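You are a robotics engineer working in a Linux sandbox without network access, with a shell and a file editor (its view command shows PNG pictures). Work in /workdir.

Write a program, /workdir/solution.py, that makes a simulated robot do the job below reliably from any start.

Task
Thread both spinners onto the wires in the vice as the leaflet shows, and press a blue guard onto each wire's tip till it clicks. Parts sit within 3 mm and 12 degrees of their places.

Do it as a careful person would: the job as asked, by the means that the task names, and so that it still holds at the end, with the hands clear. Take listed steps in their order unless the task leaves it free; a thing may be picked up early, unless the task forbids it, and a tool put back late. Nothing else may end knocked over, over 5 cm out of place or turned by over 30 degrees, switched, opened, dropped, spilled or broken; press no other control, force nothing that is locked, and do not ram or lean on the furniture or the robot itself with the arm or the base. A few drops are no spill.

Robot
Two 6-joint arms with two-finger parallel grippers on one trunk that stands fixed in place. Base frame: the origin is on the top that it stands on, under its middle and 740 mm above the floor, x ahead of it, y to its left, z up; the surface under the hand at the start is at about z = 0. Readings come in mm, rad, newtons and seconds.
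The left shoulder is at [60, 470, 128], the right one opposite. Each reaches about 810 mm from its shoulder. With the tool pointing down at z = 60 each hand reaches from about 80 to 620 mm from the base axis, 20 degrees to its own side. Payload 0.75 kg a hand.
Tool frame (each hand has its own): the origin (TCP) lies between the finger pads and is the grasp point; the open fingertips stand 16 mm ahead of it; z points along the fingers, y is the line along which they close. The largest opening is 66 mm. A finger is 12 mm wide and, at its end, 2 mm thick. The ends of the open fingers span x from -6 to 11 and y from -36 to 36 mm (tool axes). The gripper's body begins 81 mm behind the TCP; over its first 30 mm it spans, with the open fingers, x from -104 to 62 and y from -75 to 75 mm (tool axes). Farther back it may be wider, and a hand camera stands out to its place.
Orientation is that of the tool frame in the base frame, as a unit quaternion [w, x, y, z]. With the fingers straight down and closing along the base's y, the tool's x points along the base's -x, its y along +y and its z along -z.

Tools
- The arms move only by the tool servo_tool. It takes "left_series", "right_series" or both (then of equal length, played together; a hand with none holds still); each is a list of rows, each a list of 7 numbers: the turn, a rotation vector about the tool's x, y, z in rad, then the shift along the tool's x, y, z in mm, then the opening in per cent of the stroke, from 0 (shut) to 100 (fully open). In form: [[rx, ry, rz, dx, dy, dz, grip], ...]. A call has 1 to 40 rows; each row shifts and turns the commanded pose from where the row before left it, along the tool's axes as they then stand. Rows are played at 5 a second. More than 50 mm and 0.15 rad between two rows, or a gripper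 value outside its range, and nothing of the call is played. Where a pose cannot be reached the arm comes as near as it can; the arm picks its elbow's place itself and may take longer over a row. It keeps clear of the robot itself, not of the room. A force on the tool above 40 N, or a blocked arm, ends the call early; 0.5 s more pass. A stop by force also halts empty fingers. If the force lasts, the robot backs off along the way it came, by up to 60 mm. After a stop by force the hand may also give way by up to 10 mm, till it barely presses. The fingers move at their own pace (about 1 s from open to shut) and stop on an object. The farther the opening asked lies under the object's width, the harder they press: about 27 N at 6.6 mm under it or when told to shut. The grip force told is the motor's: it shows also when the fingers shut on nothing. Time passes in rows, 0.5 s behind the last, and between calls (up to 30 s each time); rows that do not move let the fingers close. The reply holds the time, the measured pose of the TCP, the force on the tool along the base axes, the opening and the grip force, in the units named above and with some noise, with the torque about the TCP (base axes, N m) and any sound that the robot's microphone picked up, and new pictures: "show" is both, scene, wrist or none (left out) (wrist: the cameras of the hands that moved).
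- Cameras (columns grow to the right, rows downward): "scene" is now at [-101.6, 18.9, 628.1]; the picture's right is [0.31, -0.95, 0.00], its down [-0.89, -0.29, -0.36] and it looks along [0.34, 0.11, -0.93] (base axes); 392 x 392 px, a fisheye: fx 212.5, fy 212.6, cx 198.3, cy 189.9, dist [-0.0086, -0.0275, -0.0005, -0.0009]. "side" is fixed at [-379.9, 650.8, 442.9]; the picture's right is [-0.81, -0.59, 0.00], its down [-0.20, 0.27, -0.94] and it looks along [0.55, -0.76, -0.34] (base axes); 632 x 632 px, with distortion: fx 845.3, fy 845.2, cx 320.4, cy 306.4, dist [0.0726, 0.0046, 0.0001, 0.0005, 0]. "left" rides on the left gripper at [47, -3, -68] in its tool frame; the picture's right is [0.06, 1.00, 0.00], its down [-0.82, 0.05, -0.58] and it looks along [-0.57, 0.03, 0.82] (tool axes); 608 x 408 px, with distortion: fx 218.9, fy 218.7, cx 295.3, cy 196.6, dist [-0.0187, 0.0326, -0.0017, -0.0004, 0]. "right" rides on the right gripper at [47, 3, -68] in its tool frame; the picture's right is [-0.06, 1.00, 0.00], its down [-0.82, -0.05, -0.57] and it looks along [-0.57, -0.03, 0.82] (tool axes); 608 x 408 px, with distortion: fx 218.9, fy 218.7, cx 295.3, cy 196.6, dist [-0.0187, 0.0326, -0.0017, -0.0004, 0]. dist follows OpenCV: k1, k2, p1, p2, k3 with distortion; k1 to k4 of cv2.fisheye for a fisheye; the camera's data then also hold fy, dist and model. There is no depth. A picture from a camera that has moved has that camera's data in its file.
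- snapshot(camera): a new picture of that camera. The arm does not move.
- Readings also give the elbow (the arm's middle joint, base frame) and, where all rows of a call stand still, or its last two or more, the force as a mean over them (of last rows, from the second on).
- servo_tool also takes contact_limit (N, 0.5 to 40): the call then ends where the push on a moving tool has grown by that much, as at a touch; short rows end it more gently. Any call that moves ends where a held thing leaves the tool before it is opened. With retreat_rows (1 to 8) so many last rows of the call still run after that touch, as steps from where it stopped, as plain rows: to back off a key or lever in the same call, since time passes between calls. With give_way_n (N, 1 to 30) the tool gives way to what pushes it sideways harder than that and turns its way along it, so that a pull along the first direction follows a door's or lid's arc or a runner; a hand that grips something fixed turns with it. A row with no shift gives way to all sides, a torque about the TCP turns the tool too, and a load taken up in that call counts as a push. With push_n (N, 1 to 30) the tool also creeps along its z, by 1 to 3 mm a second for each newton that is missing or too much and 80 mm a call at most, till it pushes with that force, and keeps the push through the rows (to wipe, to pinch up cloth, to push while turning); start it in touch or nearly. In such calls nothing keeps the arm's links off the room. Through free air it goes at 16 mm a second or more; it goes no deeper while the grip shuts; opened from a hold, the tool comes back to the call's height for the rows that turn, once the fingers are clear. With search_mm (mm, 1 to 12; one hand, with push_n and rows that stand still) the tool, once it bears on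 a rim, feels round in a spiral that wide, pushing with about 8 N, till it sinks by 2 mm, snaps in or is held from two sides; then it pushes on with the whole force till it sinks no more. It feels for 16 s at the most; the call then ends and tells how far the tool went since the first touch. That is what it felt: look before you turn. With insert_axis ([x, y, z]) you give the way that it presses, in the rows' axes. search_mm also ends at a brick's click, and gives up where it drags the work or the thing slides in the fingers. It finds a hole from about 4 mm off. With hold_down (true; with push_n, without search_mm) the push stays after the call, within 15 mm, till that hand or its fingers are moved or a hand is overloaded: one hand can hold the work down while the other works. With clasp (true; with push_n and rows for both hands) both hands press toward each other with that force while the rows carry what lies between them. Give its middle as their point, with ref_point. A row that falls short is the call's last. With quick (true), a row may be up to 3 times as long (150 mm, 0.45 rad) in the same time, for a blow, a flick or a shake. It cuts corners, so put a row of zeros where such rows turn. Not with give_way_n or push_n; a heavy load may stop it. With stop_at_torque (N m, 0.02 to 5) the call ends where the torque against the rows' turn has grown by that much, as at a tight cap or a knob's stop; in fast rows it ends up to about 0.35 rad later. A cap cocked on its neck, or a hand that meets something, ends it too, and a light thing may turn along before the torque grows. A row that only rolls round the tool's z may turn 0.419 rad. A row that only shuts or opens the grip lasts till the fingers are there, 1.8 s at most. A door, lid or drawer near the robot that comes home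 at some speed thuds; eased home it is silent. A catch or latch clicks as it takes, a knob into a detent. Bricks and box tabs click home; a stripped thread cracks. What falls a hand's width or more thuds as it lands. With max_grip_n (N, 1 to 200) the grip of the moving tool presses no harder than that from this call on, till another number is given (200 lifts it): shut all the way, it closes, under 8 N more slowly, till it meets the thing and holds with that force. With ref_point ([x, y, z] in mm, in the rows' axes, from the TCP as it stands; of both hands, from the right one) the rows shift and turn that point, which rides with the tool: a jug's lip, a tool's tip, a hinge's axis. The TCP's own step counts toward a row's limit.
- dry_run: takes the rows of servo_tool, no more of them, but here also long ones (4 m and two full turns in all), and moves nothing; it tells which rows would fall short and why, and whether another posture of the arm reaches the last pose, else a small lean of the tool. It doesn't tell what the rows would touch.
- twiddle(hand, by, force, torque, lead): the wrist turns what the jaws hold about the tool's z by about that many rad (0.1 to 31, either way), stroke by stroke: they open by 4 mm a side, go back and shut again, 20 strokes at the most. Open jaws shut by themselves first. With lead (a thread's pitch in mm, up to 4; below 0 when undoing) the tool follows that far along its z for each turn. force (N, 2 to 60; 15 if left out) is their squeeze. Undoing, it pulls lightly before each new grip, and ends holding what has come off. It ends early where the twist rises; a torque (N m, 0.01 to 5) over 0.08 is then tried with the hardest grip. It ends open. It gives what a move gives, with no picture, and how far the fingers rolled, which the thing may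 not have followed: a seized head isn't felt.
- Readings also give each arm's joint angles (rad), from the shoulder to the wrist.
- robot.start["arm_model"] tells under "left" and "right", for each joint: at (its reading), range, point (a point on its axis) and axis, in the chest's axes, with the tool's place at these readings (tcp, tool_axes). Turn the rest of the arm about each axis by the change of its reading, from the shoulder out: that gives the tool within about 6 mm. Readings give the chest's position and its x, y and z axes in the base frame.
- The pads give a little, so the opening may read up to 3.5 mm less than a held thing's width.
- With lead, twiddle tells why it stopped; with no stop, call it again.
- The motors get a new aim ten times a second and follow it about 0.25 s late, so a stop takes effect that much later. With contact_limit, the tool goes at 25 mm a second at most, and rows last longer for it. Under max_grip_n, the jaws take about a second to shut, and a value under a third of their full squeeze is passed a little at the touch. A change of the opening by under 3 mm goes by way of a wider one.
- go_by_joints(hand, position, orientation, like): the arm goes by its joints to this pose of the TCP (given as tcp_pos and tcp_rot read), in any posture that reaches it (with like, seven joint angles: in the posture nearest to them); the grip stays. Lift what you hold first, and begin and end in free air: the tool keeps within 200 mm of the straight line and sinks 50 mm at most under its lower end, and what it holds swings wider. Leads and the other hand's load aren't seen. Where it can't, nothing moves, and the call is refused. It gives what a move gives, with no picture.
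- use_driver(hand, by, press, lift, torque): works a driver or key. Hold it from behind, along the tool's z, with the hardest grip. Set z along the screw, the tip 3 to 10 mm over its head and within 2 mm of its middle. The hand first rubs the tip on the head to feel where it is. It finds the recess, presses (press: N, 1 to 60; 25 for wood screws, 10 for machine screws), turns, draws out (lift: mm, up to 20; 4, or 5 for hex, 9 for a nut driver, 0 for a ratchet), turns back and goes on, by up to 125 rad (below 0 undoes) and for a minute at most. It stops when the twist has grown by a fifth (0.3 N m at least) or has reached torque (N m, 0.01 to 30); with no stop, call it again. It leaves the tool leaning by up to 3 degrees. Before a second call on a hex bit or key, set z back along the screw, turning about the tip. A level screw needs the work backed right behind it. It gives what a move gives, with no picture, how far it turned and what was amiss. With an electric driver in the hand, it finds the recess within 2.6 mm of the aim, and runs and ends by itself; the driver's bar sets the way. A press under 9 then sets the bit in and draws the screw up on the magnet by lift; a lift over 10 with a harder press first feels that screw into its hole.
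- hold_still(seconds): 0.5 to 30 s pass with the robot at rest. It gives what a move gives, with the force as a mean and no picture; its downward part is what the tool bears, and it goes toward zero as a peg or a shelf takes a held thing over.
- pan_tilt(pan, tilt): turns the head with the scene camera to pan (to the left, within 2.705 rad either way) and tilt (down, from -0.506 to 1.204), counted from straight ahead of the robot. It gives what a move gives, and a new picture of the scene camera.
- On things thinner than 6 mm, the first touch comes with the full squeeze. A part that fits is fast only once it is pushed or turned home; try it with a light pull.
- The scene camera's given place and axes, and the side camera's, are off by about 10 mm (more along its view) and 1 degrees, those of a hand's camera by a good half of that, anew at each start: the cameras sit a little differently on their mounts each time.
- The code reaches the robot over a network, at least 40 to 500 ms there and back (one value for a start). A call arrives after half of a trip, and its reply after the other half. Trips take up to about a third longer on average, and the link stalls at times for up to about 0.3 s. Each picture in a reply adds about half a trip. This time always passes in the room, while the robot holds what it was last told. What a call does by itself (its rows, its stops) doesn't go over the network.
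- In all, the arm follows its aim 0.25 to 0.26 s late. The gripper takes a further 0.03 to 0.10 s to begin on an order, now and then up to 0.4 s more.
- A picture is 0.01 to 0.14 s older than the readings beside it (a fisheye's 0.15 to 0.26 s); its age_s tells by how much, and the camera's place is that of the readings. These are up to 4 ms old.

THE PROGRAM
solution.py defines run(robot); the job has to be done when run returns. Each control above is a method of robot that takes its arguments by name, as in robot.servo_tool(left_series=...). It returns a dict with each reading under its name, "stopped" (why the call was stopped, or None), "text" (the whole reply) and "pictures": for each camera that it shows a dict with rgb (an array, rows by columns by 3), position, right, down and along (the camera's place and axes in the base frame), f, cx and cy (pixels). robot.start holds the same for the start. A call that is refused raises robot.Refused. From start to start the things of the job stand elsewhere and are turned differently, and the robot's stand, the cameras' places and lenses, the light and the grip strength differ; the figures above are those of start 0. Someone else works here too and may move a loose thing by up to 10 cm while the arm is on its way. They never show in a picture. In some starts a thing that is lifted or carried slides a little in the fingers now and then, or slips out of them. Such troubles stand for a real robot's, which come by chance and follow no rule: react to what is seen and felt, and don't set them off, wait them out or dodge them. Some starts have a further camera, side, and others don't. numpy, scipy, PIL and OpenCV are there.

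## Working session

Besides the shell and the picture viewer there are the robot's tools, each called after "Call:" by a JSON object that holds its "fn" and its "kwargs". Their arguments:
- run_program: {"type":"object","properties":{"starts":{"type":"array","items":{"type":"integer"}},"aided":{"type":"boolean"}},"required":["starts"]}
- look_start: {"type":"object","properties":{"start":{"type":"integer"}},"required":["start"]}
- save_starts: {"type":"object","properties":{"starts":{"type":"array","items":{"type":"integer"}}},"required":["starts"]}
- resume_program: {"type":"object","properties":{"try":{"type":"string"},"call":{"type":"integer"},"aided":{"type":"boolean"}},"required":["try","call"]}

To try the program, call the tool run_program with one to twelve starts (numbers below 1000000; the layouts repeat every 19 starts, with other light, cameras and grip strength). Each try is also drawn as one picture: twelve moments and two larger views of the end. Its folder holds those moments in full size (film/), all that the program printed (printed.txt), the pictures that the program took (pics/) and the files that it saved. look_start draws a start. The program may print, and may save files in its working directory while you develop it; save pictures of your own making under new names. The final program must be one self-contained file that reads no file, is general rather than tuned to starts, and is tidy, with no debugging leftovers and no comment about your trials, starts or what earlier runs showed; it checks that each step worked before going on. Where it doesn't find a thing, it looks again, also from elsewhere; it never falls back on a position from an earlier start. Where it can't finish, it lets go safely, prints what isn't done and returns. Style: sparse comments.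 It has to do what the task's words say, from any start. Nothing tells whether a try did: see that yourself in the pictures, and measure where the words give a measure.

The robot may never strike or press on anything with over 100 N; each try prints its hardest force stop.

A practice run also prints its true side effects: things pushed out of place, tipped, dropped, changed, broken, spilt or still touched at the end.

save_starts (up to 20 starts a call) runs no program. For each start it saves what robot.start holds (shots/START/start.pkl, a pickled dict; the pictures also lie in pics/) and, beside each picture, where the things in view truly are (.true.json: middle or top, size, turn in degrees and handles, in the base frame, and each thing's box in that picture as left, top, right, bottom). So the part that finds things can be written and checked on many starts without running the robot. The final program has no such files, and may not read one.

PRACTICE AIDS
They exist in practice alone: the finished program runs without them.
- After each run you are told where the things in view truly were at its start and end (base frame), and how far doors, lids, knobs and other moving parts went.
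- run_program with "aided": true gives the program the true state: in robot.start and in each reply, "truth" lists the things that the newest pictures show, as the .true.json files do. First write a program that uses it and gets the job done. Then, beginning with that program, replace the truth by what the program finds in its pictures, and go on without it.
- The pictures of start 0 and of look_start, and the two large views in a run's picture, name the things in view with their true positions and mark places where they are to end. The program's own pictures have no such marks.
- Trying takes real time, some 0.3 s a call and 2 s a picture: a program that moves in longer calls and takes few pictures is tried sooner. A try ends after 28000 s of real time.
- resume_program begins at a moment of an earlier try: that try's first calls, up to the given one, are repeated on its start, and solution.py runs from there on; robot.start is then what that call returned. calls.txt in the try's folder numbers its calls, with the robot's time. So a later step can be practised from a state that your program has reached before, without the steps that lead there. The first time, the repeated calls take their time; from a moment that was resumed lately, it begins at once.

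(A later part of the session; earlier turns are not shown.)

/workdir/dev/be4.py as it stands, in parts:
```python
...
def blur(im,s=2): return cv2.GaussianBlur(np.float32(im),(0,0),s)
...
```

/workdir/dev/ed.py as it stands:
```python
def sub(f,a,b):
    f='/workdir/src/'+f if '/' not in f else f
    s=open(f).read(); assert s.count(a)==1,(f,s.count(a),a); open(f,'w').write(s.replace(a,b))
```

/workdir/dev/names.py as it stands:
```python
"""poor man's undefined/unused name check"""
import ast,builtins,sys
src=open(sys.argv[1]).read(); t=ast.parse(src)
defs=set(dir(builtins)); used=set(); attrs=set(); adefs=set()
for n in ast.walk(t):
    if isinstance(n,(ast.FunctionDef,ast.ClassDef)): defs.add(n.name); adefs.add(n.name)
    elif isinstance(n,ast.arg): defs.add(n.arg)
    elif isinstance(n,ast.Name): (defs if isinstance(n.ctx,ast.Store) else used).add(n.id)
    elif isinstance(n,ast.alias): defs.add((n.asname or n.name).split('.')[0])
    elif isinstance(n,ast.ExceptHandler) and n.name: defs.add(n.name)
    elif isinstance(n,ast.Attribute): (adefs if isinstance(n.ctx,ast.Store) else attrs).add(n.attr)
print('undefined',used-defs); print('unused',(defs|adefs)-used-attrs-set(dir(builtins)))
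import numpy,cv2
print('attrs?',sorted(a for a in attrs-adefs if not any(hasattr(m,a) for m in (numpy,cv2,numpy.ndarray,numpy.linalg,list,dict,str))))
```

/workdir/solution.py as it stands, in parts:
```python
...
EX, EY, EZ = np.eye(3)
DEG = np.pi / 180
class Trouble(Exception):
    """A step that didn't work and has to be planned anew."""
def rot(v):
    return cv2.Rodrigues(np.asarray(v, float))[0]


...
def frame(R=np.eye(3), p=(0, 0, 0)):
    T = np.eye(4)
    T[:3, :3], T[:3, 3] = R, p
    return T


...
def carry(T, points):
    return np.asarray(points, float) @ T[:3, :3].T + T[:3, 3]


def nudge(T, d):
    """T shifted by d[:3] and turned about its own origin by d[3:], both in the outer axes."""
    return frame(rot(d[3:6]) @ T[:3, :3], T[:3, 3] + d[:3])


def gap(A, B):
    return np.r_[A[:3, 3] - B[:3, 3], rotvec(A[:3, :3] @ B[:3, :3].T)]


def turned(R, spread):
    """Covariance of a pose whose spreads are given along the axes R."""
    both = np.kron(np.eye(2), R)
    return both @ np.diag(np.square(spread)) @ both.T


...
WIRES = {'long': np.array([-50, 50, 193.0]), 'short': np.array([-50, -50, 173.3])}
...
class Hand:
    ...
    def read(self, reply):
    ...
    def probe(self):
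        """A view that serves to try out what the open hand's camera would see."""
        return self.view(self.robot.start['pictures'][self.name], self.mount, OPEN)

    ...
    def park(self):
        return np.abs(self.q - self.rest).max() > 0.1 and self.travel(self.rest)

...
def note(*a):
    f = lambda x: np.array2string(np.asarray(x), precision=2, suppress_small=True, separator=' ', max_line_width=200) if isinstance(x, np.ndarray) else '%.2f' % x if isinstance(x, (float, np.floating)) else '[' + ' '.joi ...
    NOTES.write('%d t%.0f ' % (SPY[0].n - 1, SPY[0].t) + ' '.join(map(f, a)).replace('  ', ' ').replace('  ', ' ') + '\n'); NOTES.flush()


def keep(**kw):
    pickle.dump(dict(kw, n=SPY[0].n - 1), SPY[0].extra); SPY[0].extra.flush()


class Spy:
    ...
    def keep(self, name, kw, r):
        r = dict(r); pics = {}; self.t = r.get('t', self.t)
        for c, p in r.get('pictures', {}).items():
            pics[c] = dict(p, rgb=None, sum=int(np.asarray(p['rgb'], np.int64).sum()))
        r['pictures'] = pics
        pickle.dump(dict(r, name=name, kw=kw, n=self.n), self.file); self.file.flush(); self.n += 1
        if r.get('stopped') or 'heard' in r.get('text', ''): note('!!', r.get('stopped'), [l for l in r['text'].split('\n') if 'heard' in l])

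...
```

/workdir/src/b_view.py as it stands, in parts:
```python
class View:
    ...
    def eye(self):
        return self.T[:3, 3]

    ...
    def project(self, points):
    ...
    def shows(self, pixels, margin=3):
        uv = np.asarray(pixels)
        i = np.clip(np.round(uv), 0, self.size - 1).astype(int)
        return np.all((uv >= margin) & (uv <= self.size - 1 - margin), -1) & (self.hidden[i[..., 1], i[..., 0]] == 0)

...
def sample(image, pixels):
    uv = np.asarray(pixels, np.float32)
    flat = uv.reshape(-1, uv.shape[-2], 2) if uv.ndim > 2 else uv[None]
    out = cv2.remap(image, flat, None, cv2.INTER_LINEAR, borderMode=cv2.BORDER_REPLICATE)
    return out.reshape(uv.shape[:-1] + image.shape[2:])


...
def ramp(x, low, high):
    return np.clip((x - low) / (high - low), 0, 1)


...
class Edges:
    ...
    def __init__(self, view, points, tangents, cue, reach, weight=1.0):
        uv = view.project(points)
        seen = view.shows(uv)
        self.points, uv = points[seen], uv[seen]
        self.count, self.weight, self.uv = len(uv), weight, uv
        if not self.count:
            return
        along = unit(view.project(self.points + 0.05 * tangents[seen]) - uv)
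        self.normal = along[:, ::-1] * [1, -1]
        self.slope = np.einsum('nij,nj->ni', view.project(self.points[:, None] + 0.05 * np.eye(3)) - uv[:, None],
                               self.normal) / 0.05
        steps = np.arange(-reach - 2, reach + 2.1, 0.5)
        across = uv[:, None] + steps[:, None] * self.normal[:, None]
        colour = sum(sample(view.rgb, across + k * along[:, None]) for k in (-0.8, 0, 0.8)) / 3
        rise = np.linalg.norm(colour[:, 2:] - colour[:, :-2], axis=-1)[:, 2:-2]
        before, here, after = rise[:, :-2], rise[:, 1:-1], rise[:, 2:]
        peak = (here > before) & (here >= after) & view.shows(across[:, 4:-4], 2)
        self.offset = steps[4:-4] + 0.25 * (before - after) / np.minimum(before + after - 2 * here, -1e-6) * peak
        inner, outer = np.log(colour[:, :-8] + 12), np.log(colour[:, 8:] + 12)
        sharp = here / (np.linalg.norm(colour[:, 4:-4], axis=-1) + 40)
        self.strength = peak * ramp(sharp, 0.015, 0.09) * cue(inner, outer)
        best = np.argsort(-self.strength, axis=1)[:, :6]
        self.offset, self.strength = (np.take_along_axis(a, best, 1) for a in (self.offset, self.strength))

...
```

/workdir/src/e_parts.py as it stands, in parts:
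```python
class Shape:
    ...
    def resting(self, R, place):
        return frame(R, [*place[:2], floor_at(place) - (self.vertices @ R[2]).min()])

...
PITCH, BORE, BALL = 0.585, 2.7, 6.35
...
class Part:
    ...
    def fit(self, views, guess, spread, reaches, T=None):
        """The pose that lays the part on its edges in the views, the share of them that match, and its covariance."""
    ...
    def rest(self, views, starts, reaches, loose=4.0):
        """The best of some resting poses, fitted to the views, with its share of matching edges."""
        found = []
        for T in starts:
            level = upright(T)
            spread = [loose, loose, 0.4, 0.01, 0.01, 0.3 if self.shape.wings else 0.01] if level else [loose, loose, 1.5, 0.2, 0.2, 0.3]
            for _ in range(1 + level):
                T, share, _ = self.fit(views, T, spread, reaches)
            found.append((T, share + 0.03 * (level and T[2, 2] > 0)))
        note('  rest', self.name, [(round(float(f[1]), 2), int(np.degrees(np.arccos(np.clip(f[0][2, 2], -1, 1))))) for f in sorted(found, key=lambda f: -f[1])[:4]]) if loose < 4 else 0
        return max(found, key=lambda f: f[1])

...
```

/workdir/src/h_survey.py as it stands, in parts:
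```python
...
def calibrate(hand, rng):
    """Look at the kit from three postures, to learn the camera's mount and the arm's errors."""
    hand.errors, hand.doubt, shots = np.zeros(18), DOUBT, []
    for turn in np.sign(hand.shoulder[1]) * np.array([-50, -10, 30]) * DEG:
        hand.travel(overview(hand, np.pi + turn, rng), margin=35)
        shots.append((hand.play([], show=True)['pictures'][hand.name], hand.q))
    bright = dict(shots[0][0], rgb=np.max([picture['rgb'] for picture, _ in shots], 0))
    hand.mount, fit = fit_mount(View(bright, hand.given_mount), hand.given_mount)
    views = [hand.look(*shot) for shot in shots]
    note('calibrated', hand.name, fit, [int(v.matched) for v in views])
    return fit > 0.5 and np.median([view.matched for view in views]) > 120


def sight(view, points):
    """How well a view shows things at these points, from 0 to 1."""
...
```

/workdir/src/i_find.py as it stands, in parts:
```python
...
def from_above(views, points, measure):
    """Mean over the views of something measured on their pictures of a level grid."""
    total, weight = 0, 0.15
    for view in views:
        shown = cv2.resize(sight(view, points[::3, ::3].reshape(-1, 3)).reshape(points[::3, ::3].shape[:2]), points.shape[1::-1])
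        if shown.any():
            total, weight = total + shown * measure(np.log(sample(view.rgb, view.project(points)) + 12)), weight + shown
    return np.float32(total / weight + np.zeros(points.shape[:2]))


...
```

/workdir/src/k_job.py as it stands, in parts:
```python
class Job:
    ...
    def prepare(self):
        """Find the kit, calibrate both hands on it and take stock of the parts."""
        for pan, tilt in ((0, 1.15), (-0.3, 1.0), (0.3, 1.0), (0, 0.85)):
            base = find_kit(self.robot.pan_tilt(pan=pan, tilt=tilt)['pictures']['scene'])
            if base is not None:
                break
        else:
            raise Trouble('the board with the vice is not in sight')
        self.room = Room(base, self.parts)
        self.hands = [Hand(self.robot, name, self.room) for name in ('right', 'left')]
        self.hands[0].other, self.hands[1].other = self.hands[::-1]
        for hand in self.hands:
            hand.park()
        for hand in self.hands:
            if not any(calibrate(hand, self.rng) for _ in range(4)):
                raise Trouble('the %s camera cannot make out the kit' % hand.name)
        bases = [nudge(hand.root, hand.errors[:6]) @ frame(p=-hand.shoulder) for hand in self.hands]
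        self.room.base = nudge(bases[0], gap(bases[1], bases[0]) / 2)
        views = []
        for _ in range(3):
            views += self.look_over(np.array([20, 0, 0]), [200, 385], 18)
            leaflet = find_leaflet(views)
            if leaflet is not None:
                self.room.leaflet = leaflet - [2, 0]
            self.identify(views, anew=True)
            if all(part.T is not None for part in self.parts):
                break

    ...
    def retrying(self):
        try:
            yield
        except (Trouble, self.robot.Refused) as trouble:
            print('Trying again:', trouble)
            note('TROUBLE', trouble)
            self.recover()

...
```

View /workdir/runs/024_start152/film.png

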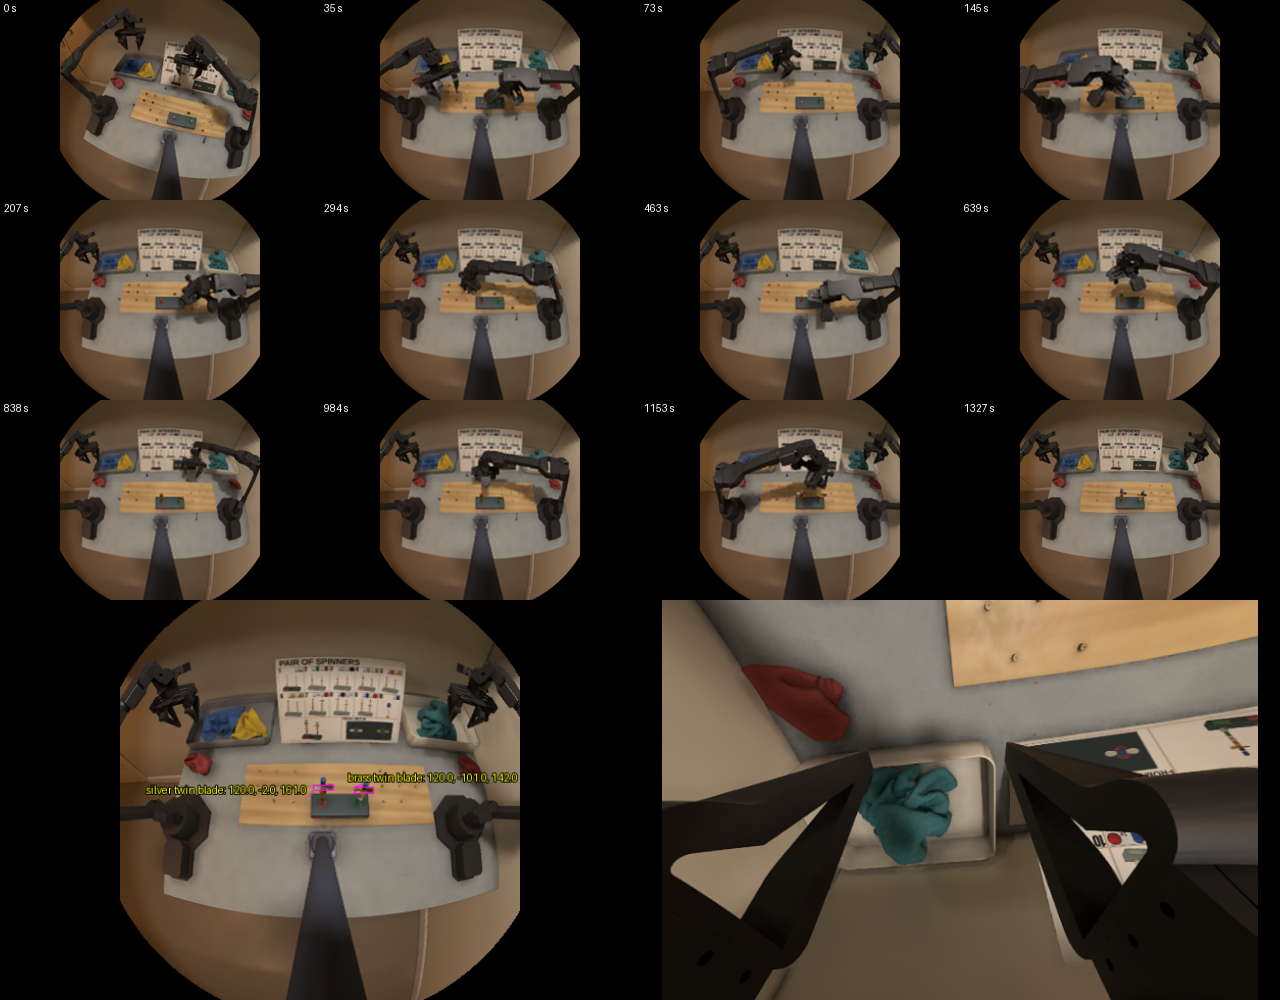

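```bash
cd /workdir; grep -H "calibrated\|TROUBLE\|SLID\|SET DOWN" runs/024_*/notes.txt | sed 's/runs.024_start//; s/.notes.txt//' | cut -c1-170
```

```text
152:11 t18 calibrated right 0.98 [351 386 328]
152:17 t28 calibrated left 0.97 [343 265 248]
152:116 t307  SLID 0.74 0.02 [ 0.3 0.16 0.15 0.25 -0.05 0.02]
152:194 t510  SLID 0.66 0.02 [-0.42 0.1 -0.27 -0.04 -0.03 -0.03]
152:264 t683  SLID 0.77 0.02 [-0.34 -0.15 -0.64 -0.04 0.02 -0.04]
152:281 t720  SLID 0.50 0.06 [ 0.14 0.06 0.75 0.46 -0.02 0.15]
152:289 t737  SLID 0.52 0.02 [-0.28 0.05 0.45 0.03 -0.01 -0.05]
152:291 t742  SLID 0.52 0.03 [-0.45 -0.2 0.36 0.29 0.01 0.23]
152:310 t794 TROUBLE stopped in row 6 (right hand): the held thing left the tool; the commanded pose is now the measured one
152:332 t848 TROUBLE the brass blade was not caught by the fingers
152:364 t936 SET DOWN brass blade [58. 20. 15.3] 0.31
153:11 t18 calibrated right 0.98 [450 430 351]
153:17 t32 calibrated left 0.98 [345 288 223]
153:200 t512  SLID 0.65 0.02 [ 0.11 0.28 -0.15 -0.06 -0.02 0. ]
153:353 t882  SLID 0.68 0.04 [-0.69 0.28 -0.17 0.36 0.01 0.16]
155:11 t18 calibrated right 0.99 [445 421 362]
155:17 t34 calibrated left 0.97 [345 304 303]
155:123 t337  SLID 0.80 0.02 [-0.06 0.03 -0.5 -0.13 -0.02 -0.07]
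155:219 t582  SLID 0.71 0.02 [-0.01 0.24 -0.26 -0.03 -0.01 0. ]
155:265 t709  SLID 0.65 0.02 [ 0.77 -0.13 0.55 -0.14 0.05 -0.13]
155:275 t733  SLID 0.59 0.02 [ 0.01 -0.08 0.66 0.02 0.03 -0.03]
155:290 t762  SLID 0.77 0.02 [-0.15 0.09 0.05 -0. -0.02 -0.01]
155:306 t809 TROUBLE the brass blade is no longer where it was
157:11 t19 calibrated right 0.98 [454 431 421]
157:17 t31 calibrated left 0.98 [375 296 283]
157:155 t448  SLID 0.85 0.10 [-0.92 0.13 -1.48 -0. 0.01 -0. ]
157:237 t668  SLID 0.69 0.02 [ 0.1 0.16 -0.33 -0.04 0.01 -0.03]
157:324 t910  SLID 0.69 0.02 [ 0.5 0.1 -0.42 0.02 0.05 0.03]
157:343 t962  SLID 0.74 0.02 [-0.24 0.19 0.19 -0.03 0.02 -0.04]
157:350 t979  SLID 0.64 0.04 [-0.77 0.02 0.09 0.38 0.02 0.19]
159:11 t17 calibrated right 0.99 [430 397 371]
159:17 t27 calibrated left 0.97 [386 303 280]
159:118 t306  SLID 0.70 0.02 [ 0.3 -0.02 -1.08 -0.04 0.04 -0.02]
159:277 t687  SLID 0.67 0.02 [ 0.18 -0.15 -0.07 0.02 0. 0.05]
159:349 t872  SLID 0.64 0.02 [-0.42 -0.34 -0.02 0.05 -0.04 0.01]
161:11 t20 calibrated right 0.96 [409 411 387]
161:17 t31 calibrated left 0.97 [346 255 261]
161:166 t485  SLID 0.81 0.10 [-2.18 -0.14 0.57 0.01 0.03 0. ]
161:292 t818  SLID 0.74 0.02 [-0.05 0.22 0.37 -0.01 0.03 -0.06]
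161:392 t1085  SLID 0.72 0.02 [ 0.38 0.13 0. -0. 0.03 -0.04]
162:11 t18 calibrated right 0.97 [403 407 340]
162:17 t34 calibrated left 0.96 [302 292 277]
162:97 t255  SLID 0.57 0.02 [ 0.37 -0.03 -0.76 0.02 -0.02 0.04]
162:126 t336 TROUBLE the brass body is no longer where it was
162:172 t482  SLID 0.77 0.10 [-0.62 -0.24 -1.33 0.02 -0. 0.01]
162:289 t747  SLID 0.65 0.02 [0.69 0.06 0.03 0.01 0.07 0.02]
162:316 t818  SLID 0.72 0.10 [-1.24 -0.11 -0.66 0.01 0.01 0.01]
162:359 t925  SLID 0.71 0.10 [-2.07 -0.07 -3.34 -0.02 -0.03 -0.01]
164:11 t17 calibrated right 0.97 [414 414 389]
164:17 t27 calibrated left 0.98 [374 365 298]
164:164 t427  SLID 0.82 0.20 [-0.96 0.01 -1.71 0.02 -0.17 0.09]
164:193 t498  SLID 0.61 0.07 [-0.06 0.02 0.04 0.33 0.08 0.42]
164:198 t509  SLID 0.57 0.02 [-0.2 0.01 0.6 0.07 0.01 0.07]
164:206 t527  SLID 0.56 0.02 [-0.17 -0.03 0.05 -0.13 0. -0.05]
164:208 t533  SLID 0.45 0.02 [ 0.49 -0.07 -0.01 -0.14 0.01 -0.07]
164:308 t759 TROUBLE the brass blade is no longer where it was
166:11 t18 calibrated right 0.99 [404 412 405]
166:17 t30 calibrated left 0.99 [330 323 270]
166:91 t245  SLID 0.60 0.02 [-0.48 0. 0.16 0.07 -0.02 0.04]
166:205 t534  SLID 0.74 0.02 [-0.37 0.16 -0.21 -0.01 -0.03 -0.01]
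166:265 t689  SLID 0.68 0.02 [-0.03 0.12 0.28 0. 0.01 -0. ]
166:354 t922  SLID 0.62 0.02 [-0.34 -0.02 0.35 0.02 -0.03 0.01]
169:11 t19 calibrated right 0.98 [425 439 360]
169:17 t34 calibrated left 0.98 [347 302 292]
169:180 t515  SLID 0.84 0.10 [-1.77 -0.01 -0.17 0.01 0.02 0. ]
169:301 t796  SLID 0.55 0.06 [-0.04 0.1 -0.25 0.42 0.01 0.23]
```

```bash
cd /workdir && cat > dev/final.sh <<'E'
#!/bin/bash
# final.sh: solution.py = src/* without the dev lines
cd /workdir; cat src/*.py | grep -v '^\s*\(note\|keep\)(' > solution.py; python3 -m py_compile solution.py; python3 dev/names.py solution.py; grep -n 'note(\|keep(\|truth\|pickle\|open(' solution.py; wc solution.py; awk 'length>130' solution.py | wc -l
E
chmod +x dev/final.sh; dev/final.sh; python3 -m pyflakes solution.py 2>&1 | head; grep -n '#' solution.py; awk 'length>125 {print FILENAME": "FNR": "length}' solution.py
```

```text
undefined set()
unused {'__init__', 'run', '_'}
attrs? ['Refused', 'as_matrix', 'as_quat', 'as_rotvec', 'default_rng', 'dirichlet', 'findall', 'from_matrix', 'from_quat', 'go_by_joints', 'integers', 'pan_tilt', 'permutation', 'servo_tool', 'start', 'uniform']
 1643 10835 83050 solution.py
5
python3.13: No module named pyflakes
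741:# Errors of an arm: the pose of its base, the zeros of its joints, the pose of its tool.
1238:    # With the camera too far below the fingers, it would not see the kit.
solution.py: 202: 128
solution.py: 422: 127
solution.py: 430: 128
solution.py: 494: 135
solution.py: 497: 128
solution.py: 597: 132
solution.py: 605: 128
solution.py: 641: 136
solution.py: 651: 126
solution.py: 652: 130
solution.py: 654: 134
solution.py: 1014: 126
solution.py: 1086: 129
solution.py: 1097: 130
solution.py: 1632: 134
```

```bash
cd /workdir && cat > dev/unused.py <<'E'
import ast,sys
t=ast.parse(open(sys.argv[1]).read())
for f in ast.walk(t):
    if isinstance(f,ast.FunctionDef):
        st={n.id for n in ast.walk(f) if isinstance(n,ast.Name) and isinstance(n.ctx,ast.Store)}|{a.arg for a in f.args.args}
        ld={n.id for n in ast.walk(f) if isinstance(n,ast.Name) and isinstance(n.ctx,ast.Load)}
        u=st-ld-{'_','self'}
        if u: print(f.name,f.lineno,u)
st={n.attr for n in ast.walk(t) if isinstance(n,ast.Attribute) and isinstance(n.ctx,ast.Store)}
ld={n.attr for n in ast.walk(t) if isinstance(n,ast.Attribute) and isinstance(n.ctx,ast.Load)}
print('attrs never read',st-ld)
print('docstrings',sum(ast.get_docstring(f) is not None for f in ast.walk(t) if isinstance(f,(ast.FunctionDef,ast.ClassDef))),'of',sum(isinstance(f,(ast.FunctionDef,ast.ClassDef)) for f in ast.walk(t)))
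E
python3 dev/unused.py solution.py; for n in 202 422 430 494 497 597 605 641 651 652 654 1014 1086 1097 1632; do sed -n ${n}p solution.py; done
```

```text
attrs never read {'uv'}
docstrings 81 of 172
        step = np.linalg.solve(information + stiffness, J.T @ (w * (near * offset).sum(1) / (total + 1e-9)) + stiffness @ start)
        self.profile, self.polar, self.holes, self.creases, self.wings = np.array(profile, float), polar, holes, creases, wings
            wing = carry(frame(rot(EX * PITCH)), [(a, s * b, z) for a, b in zip(x, wide) for s in (-1, 1) for z in (-0.4, 0.4)])
        face, floor = (np.linalg.norm(ball - ((height - z) / max(bore[2], 1e-3))[..., None] * EZ - z * bore, axis=2) for z in (5, 3.5))
        terms = blur @ np.array([body, *(body * normal), hole, hole & (floor < 1.75), x / 6, y / 6, *(~body * ground)]) @ blur.T
            return max((self.fit([view], expected, turned(axes, spread), reaches, nudge(expected, np.kron(np.eye(2), axes) @ start))
            others.append((rolled, fit, 0.02 + 0.1 * (not knocked) * ramp(np.linalg.norm(gap(rolled, expected)[3:]), 0.3, 0.8)))
            spread = [loose, loose, 0.4, 0.01, 0.01, 0.3 if self.shape.wings else 0.01] if level else [loose, loose, 1.5, 0.2, 0.2, 0.3]
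            middle = self.fit(views, shape.resting(np.eye(3), T[:3, 3]), [3, 3, 1, 0.01, 0.01, 0.01], (10, 8, 4, 3))[0][:3, 3]
            attitudes = [np.eye(3)] + [rot(EZ * h * DEG) @ rot(EY * t * DEG) for t in (52, 66, 79, 90) for h in range(0, 360, 12)]
            return self.fit(views, shape.resting(attitudes[np.argmax(scores)], middle), [1.5, 1.5, 0.7, 0.01, 0.01, 0.01], (4, 3))[:2]
            options.append((probe.shows(probe.project(rim), 20) @ ramp(np.linalg.norm(rim - probe.eye, axis=1), 650, 400), q))
        shown = cv2.resize(sight(view, points[::3, ::3].reshape(-1, 3)).reshape(points[::3, ::3].shape[:2]), points.shape[1::-1])
    score = sample(rise, np.dstack(np.broadcast_arrays(np.arange(u.shape[1]), lines @ [np.ones(u.shape[1]), v[0]] - 140))).mean(1)
        return ['%s on the %s wire' % (part.name, name) for step in self.steps for part, name in zip(step, WIRES) if part not in done]
```

```bash
cd /workdir && python3 - <<'E'
import sys; sys.path.insert(0,'dev')
from ed import sub
sub('src/b_view.py',"""        step = np.linalg.solve(information + stiffness, J.T @ (w * (near * offset).sum(1) / (total + 1e-9)) + stiffness @ start)
""","""        pull = J.T @ (w * (near * offset).sum(1) / (total + 1e-9))
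        step = np.linalg.solve(information + stiffness, pull + stiffness @ start)
""")
sub('src/b_view.py',"self.count, self.weight, self.uv = len(uv), weight, uv","self.count, self.weight = len(uv), weight")
e='src/e_parts.py'
sub(e,"""        self.profile, self.polar, self.holes, self.creases, self.wings = np.array(profile, float), polar, holes, creases, wings
""","""        self.profile = np.array(profile, float)
        self.polar, self.holes, self.creases, self.wings = polar, holes, creases, wings
""")
sub(e,"""            wing = carry(frame(rot(EX * PITCH)), [(a, s * b, z) for a, b in zip(x, wide) for s in (-1, 1) for z in (-0.4, 0.4)])
""","""            flat = [(a, s * b, z) for a, b in zip(x, wide) for s in (-1, 1) for z in (-0.4, 0.4)]
            wing = carry(frame(rot(EX * PITCH)), flat)
""")
sub(e,"""- z * bore, axis=2) for z in (5, 3.5))
""","""- z * bore, axis=2)
                       for z in (5, 3.5))
""")
sub(e,"""        terms = blur @ np.array([body, *(body * normal), hole, hole & (floor < 1.75), x / 6, y / 6, *(~body * ground)]) @ blur.T
""","""        terms = np.array([body, *(body * normal), hole, hole & (floor < 1.75), x / 6, y / 6, *(~body * ground)])
        terms = blur @ terms @ blur.T
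""")
sub(e,"""            return max((self.fit([view], expected, turned(axes, spread), reaches, nudge(expected, np.kron(np.eye(2), axes) @ start))
                        for start in np.array(starts, float)), key=lambda found: found[1])[:2]
""","""            poses = [nudge(expected, np.kron(np.eye(2), axes) @ start) for start in np.array(starts, float)]
            return max((self.fit([view], expected, turned(axes, spread), reaches, pose) for pose in poses),
                       key=lambda found: found[1])[:2]
""")
sub(e,"""            others.append((rolled, fit, 0.02 + 0.1 * (not knocked) * ramp(np.linalg.norm(gap(rolled, expected)[3:]), 0.3, 0.8)))
""","""            far = ramp(np.linalg.norm(gap(rolled, expected)[3:]), 0.3, 0.8)
            others.append((rolled, fit, 0.02 if knocked else 0.02 + 0.1 * far))
""")
sub(e,"""            spread = [loose, loose, 0.4, 0.01, 0.01, 0.3 if self.shape.wings else 0.01] if level else [loose, loose, 1.5, 0.2, 0.2, 0.3]
""","""            spread = [0.4, 0.01, 0.01, 0.3 if self.shape.wings else 0.01] if level else [1.5, 0.2, 0.2, 0.3]
""")
sub(e,"T, share, _ = self.fit(views, T, spread, reaches)","T, share, _ = self.fit(views, T, [loose, loose, *spread], reaches)")
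sub(e,"""            middle = self.fit(views, shape.resting(np.eye(3), T[:3, 3]), [3, 3, 1, 0.01, 0.01, 0.01], (10, 8, 4, 3))[0][:3, 3]
            attitudes = [np.eye(3)] + [rot(EZ * h * DEG) @ rot(EY * t * DEG) for t in (52, 66, 79, 90) for h in range(0, 360, 12)]
""","""            T = shape.resting(np.eye(3), T[:3, 3])
            middle = self.fit(views, T, [3, 3, 1, 0.01, 0.01, 0.01], (10, 8, 4, 3))[0][:3, 3]
            attitudes = [np.eye(3)] + [rot(EZ * h * DEG) @ rot(EY * t * DEG)
                                       for t in (52, 66, 79, 90) for h in range(0, 360, 12)]
""")
sub(e,"""            return self.fit(views, shape.resting(attitudes[np.argmax(scores)], middle), [1.5, 1.5, 0.7, 0.01, 0.01, 0.01], (4, 3))[:2]
""","""            T = shape.resting(attitudes[np.argmax(scores)], middle)
            return self.fit(views, T, [1.5, 1.5, 0.7, 0.01, 0.01, 0.01], (4, 3))[:2]
""")
h='src/h_survey.py'
sub(h,"""            options.append((probe.shows(probe.project(rim), 20) @ ramp(np.linalg.norm(rim - probe.eye, axis=1), 650, 400), q))
""","""            near = ramp(np.linalg.norm(rim - probe.eye, axis=1), 650, 400)
            options.append((probe.shows(probe.project(rim), 20) @ near, q))
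""")
sub(h,"""    return fit > 0.5 and np.median([view.matched for view in views]) > 120
""","""    if fit < 0.5 or np.median([view.matched for view in views]) < 120:
        raise Trouble('the %s camera does not make out the kit' % hand.name)
""")
i='src/i_find.py'
sub(i,"""    total, weight = 0, 0.15
    for view in views:
        shown = cv2.resize(sight(view, points[::3, ::3].reshape(-1, 3)).reshape(points[::3, ::3].shape[:2]), points.shape[1::-1])
""","""    total, weight, coarse = 0, 0.15, points[::3, ::3]
    for view in views:
        shown = cv2.resize(sight(view, coarse.reshape(-1, 3)).reshape(coarse.shape[:2]), points.shape[1::-1])
""")
sub(i,"""    score = sample(rise, np.dstack(np.broadcast_arrays(np.arange(u.shape[1]), lines @ [np.ones(u.shape[1]), v[0]] - 140))).mean(1)
""","""    rows = lines @ [np.ones(u.shape[1]), v[0]] - 140
    score = sample(rise, np.dstack(np.broadcast_arrays(np.arange(u.shape[1]), rows))).mean(1)
""")
k='src/k_job.py'
sub(k,"""        return ['%s on the %s wire' % (part.name, name) for step in self.steps for part, name in zip(step, WIRES) if part not in done]
""","""        return ['%s on the %s wire' % (part.name, name)
                for step in self.steps for part, name in zip(step, WIRES) if part not in done]
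""")
sub(k,"""        for hand in self.hands:
            hand.park()
        for hand in self.hands:
            if not any(calibrate(hand, self.rng) for _ in range(4)):
                raise Trouble('the %s camera cannot make out the kit' % hand.name)
""","""        for hand in self.hands:
            for _ in range(5):
                with self.retrying():
                    for each in self.hands:
                        each.park()
                    calibrate(hand, self.rng)
                    break
            else:
                raise Trouble('the %s camera cannot be calibrated' % hand.name)
""")
E
dev/final.sh; python3 dev/unused.py solution.py; grep -n "\.uv" dev/*.py | head -3; cat dev/replay.py
```

```text
undefined set()
unused {'_', '__init__', 'run'}
attrs? ['Refused', 'as_matrix', 'as_quat', 'as_rotvec', 'default_rng', 'dirichlet', 'findall', 'from_matrix', 'from_quat', 'go_by_joints', 'integers', 'pan_tilt', 'permutation', 'servo_tool', 'start', 'uniform']
 1661 10877 83515 solution.py
0
attrs never read set()
docstrings 81 of 172
dev/cal1.py:16:        for p,s in zip(g.uv,(g.strength*np.exp(-.5*g.offset**2)).max(1)): cv2.circle(im,tuple(np.round(p).astype(int)),1,(0,255,0) if s>.3 else (255,0,255),-1)
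dev/lm.py:9:        for (x,y),k in zip(g.uv,ok): cv2.circle(im,(int(x),int(y)),1,(0,255,0) if k>.3 else (255,0,0),-1)
"""python3 -m dev.replay RUN SRC: replay a run with the logged replies; the job's state is pickled at each trouble (data/state/RUN_n.pkl)"""
import sys,glob,os,pickle,time
sys.path.insert(0,'/workdir/dev')
from logs import *
for f in sorted(glob.glob(sys.argv[2]+'/*.py')): exec(compile(open(f).read(),f,'exec'),globals())
keep=lambda **k:None
class Done(BaseException): pass
class Replay:
    class Refused(Exception): pass
    def __init__(s,L): s.L=L; s.n=0; s.start=s.fill(L[0])
    def fill(s,r): return dict(r,pictures={c:pic(p) for c,p in r.get('pictures',{}).items() if p['file']})
    def __getattr__(s,name):
        def call(**kw):
            s.n+=1
            if s.n>=len(s.L) or s.L[s.n]['name']!=name: print('diverged at',s.n); raise Done
            return s.fill(s.L[s.n])
        return call
def plain(o,depth=0):
    if isinstance(o,Part): return {k:v for k,v in vars(o).items() if k not in('views','shape')}
def dump(tag):
    d=dict(parts=[plain(p) for p in job.parts],base=job.room.base,leaflet=job.room.leaflet,stacks=[[job.parts.index(p) for p in w.stack] for w in job.room.wires],
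           hands=[dict({k:v for k,v in vars(h).items() if k not in('robot','room','other','load')},load=job.parts.index(h.load) if h.load else None) for h in job.hands],goal=LAST[:])
    os.makedirs('data/state',exist_ok=True); pickle.dump(d,open('data/state/%s_%s.pkl'%(sys.argv[1],tag),'wb')); print('dumped',tag,flush=True)
LAST=[]; count=[0]
def note(*a):
    if a[0]=='TROUBLE':
        dump(robot.n); count[0]+=1
        if count[0]>=int(sys.argv[3]): raise Done
tv=Hand.travel
def travel(s,goal,*a,**k): LAST[:]=[s.name,goal,s.aim-sag(s.aim)]; return tv(s,goal,*a,**k)
Hand.travel=travel
cv2.setNumThreads(1)
robot=Replay(load(sys.argv[1])); job=Job(robot)
try: job.work()
except Done: pass
```

```bash
cd /workdir && export OMP_NUM_THREADS=1 OPENBLAS_NUM_THREADS=1; cat dev/be6.py; timeout 500 python3 -m dev.be6 2>&1 | tail -8; cp -r src data/keep/src_run025; cp solution.py data/keep/solution_025.py
```

```text
from dev.ti import *
B=pickle.load(open('data/beads.pkl','rb'))
def job(d):
    p=Part(d['name']); p.T=frame(p=d['truth']['p']+np.random.default_rng(d['n']).normal(0,[1.5,1.5,.5])); T,s=p.examine([mk(w) for w in d['views']])
    return '%s t%d e%d d%.1f s%.2f'%(d['name'][:3],d['truth']['tilt'],np.degrees(np.arccos(T[2,2].clip(-1,1))),np.linalg.norm(T[:3,3]-d['truth']['p']),s)
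if __name__=='__main__':
    from multiprocessing import Pool
    cv2.setNumThreads(1); print(' | '.join(Pool(2).map(job,B)))
bla t0 e0 d1.0 s0.73 | bla t0 e0 d1.2 s0.63 | bla t0 e0 d0.6 s0.57 | bla t0 e0 d0.6 s0.64 | yel t180 e0 d1.3 s0.57 | yel t180 e0 d0.9 s0.52 | yel t180 e0 d1.5 s0.58 | yel t54 e65 d1.0 s0.51 | ora t10 e0 d0.5 s0.76 | ora t10 e0 d0.8 s0.76 | ora t10 e0 d0.8 s0.76 | ora t10 e0 d0.7 s0.76 | ora t10 e0 d0.7 s0.79 | ora t10 e0 d1.0 s0.73 | ora t10 e0 d0.9 s0.69 | ora t10 e0 d0.7 s0.78 | ora t10 e0 d1.0 s0.77 | ora t10 e0 d0.5 s0.76 | ora t10 e0 d0.3 s0.73 | ora t10 e52 d0.8 s0.60 | ora t10 e0 d0.6 s0.72 | ora t10 e0 d0.4 s0.66 | ora t10 e0 d0.8 s0.79 | bla t79 e79 d0.4 s0.90 | whi t180 e0 d1.0 s0.64 | whi t180 e0 d0.7 s0.65 | yel t0 e0 d0.5 s0.74 | yel t0 e0 d1.2 s0.72 | bla t0 e0 d0.8 s0.71 | bla t0 e0 d0.7 s0.72 | bla t0 e0 d0.8 s0.73 | bla t0 e0 d0.3 s0.70 | yel t101 e78 d0.6 s0.58 | yel t0 e0 d1.0 s0.49 | yel t0 e0 d1.2 s0.58 | red t79 e78 d0.8 s0.68 | bla t0 e0 d0.6 s0.66 | bla t0 e0 d0.7 s0.72 | bla t54 e52 d0.9 s0.65 | bla t101 e78 d0.5 s0.68 | yel t79 e78 d0.7 s0.68 | ora t0 e0 d1.0 s0.70 | ora t0 e0 d0.6 s0.63 | ora t0 e0 d1.0 s0.66 | ora t0 e0 d1.5 s0.61
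```

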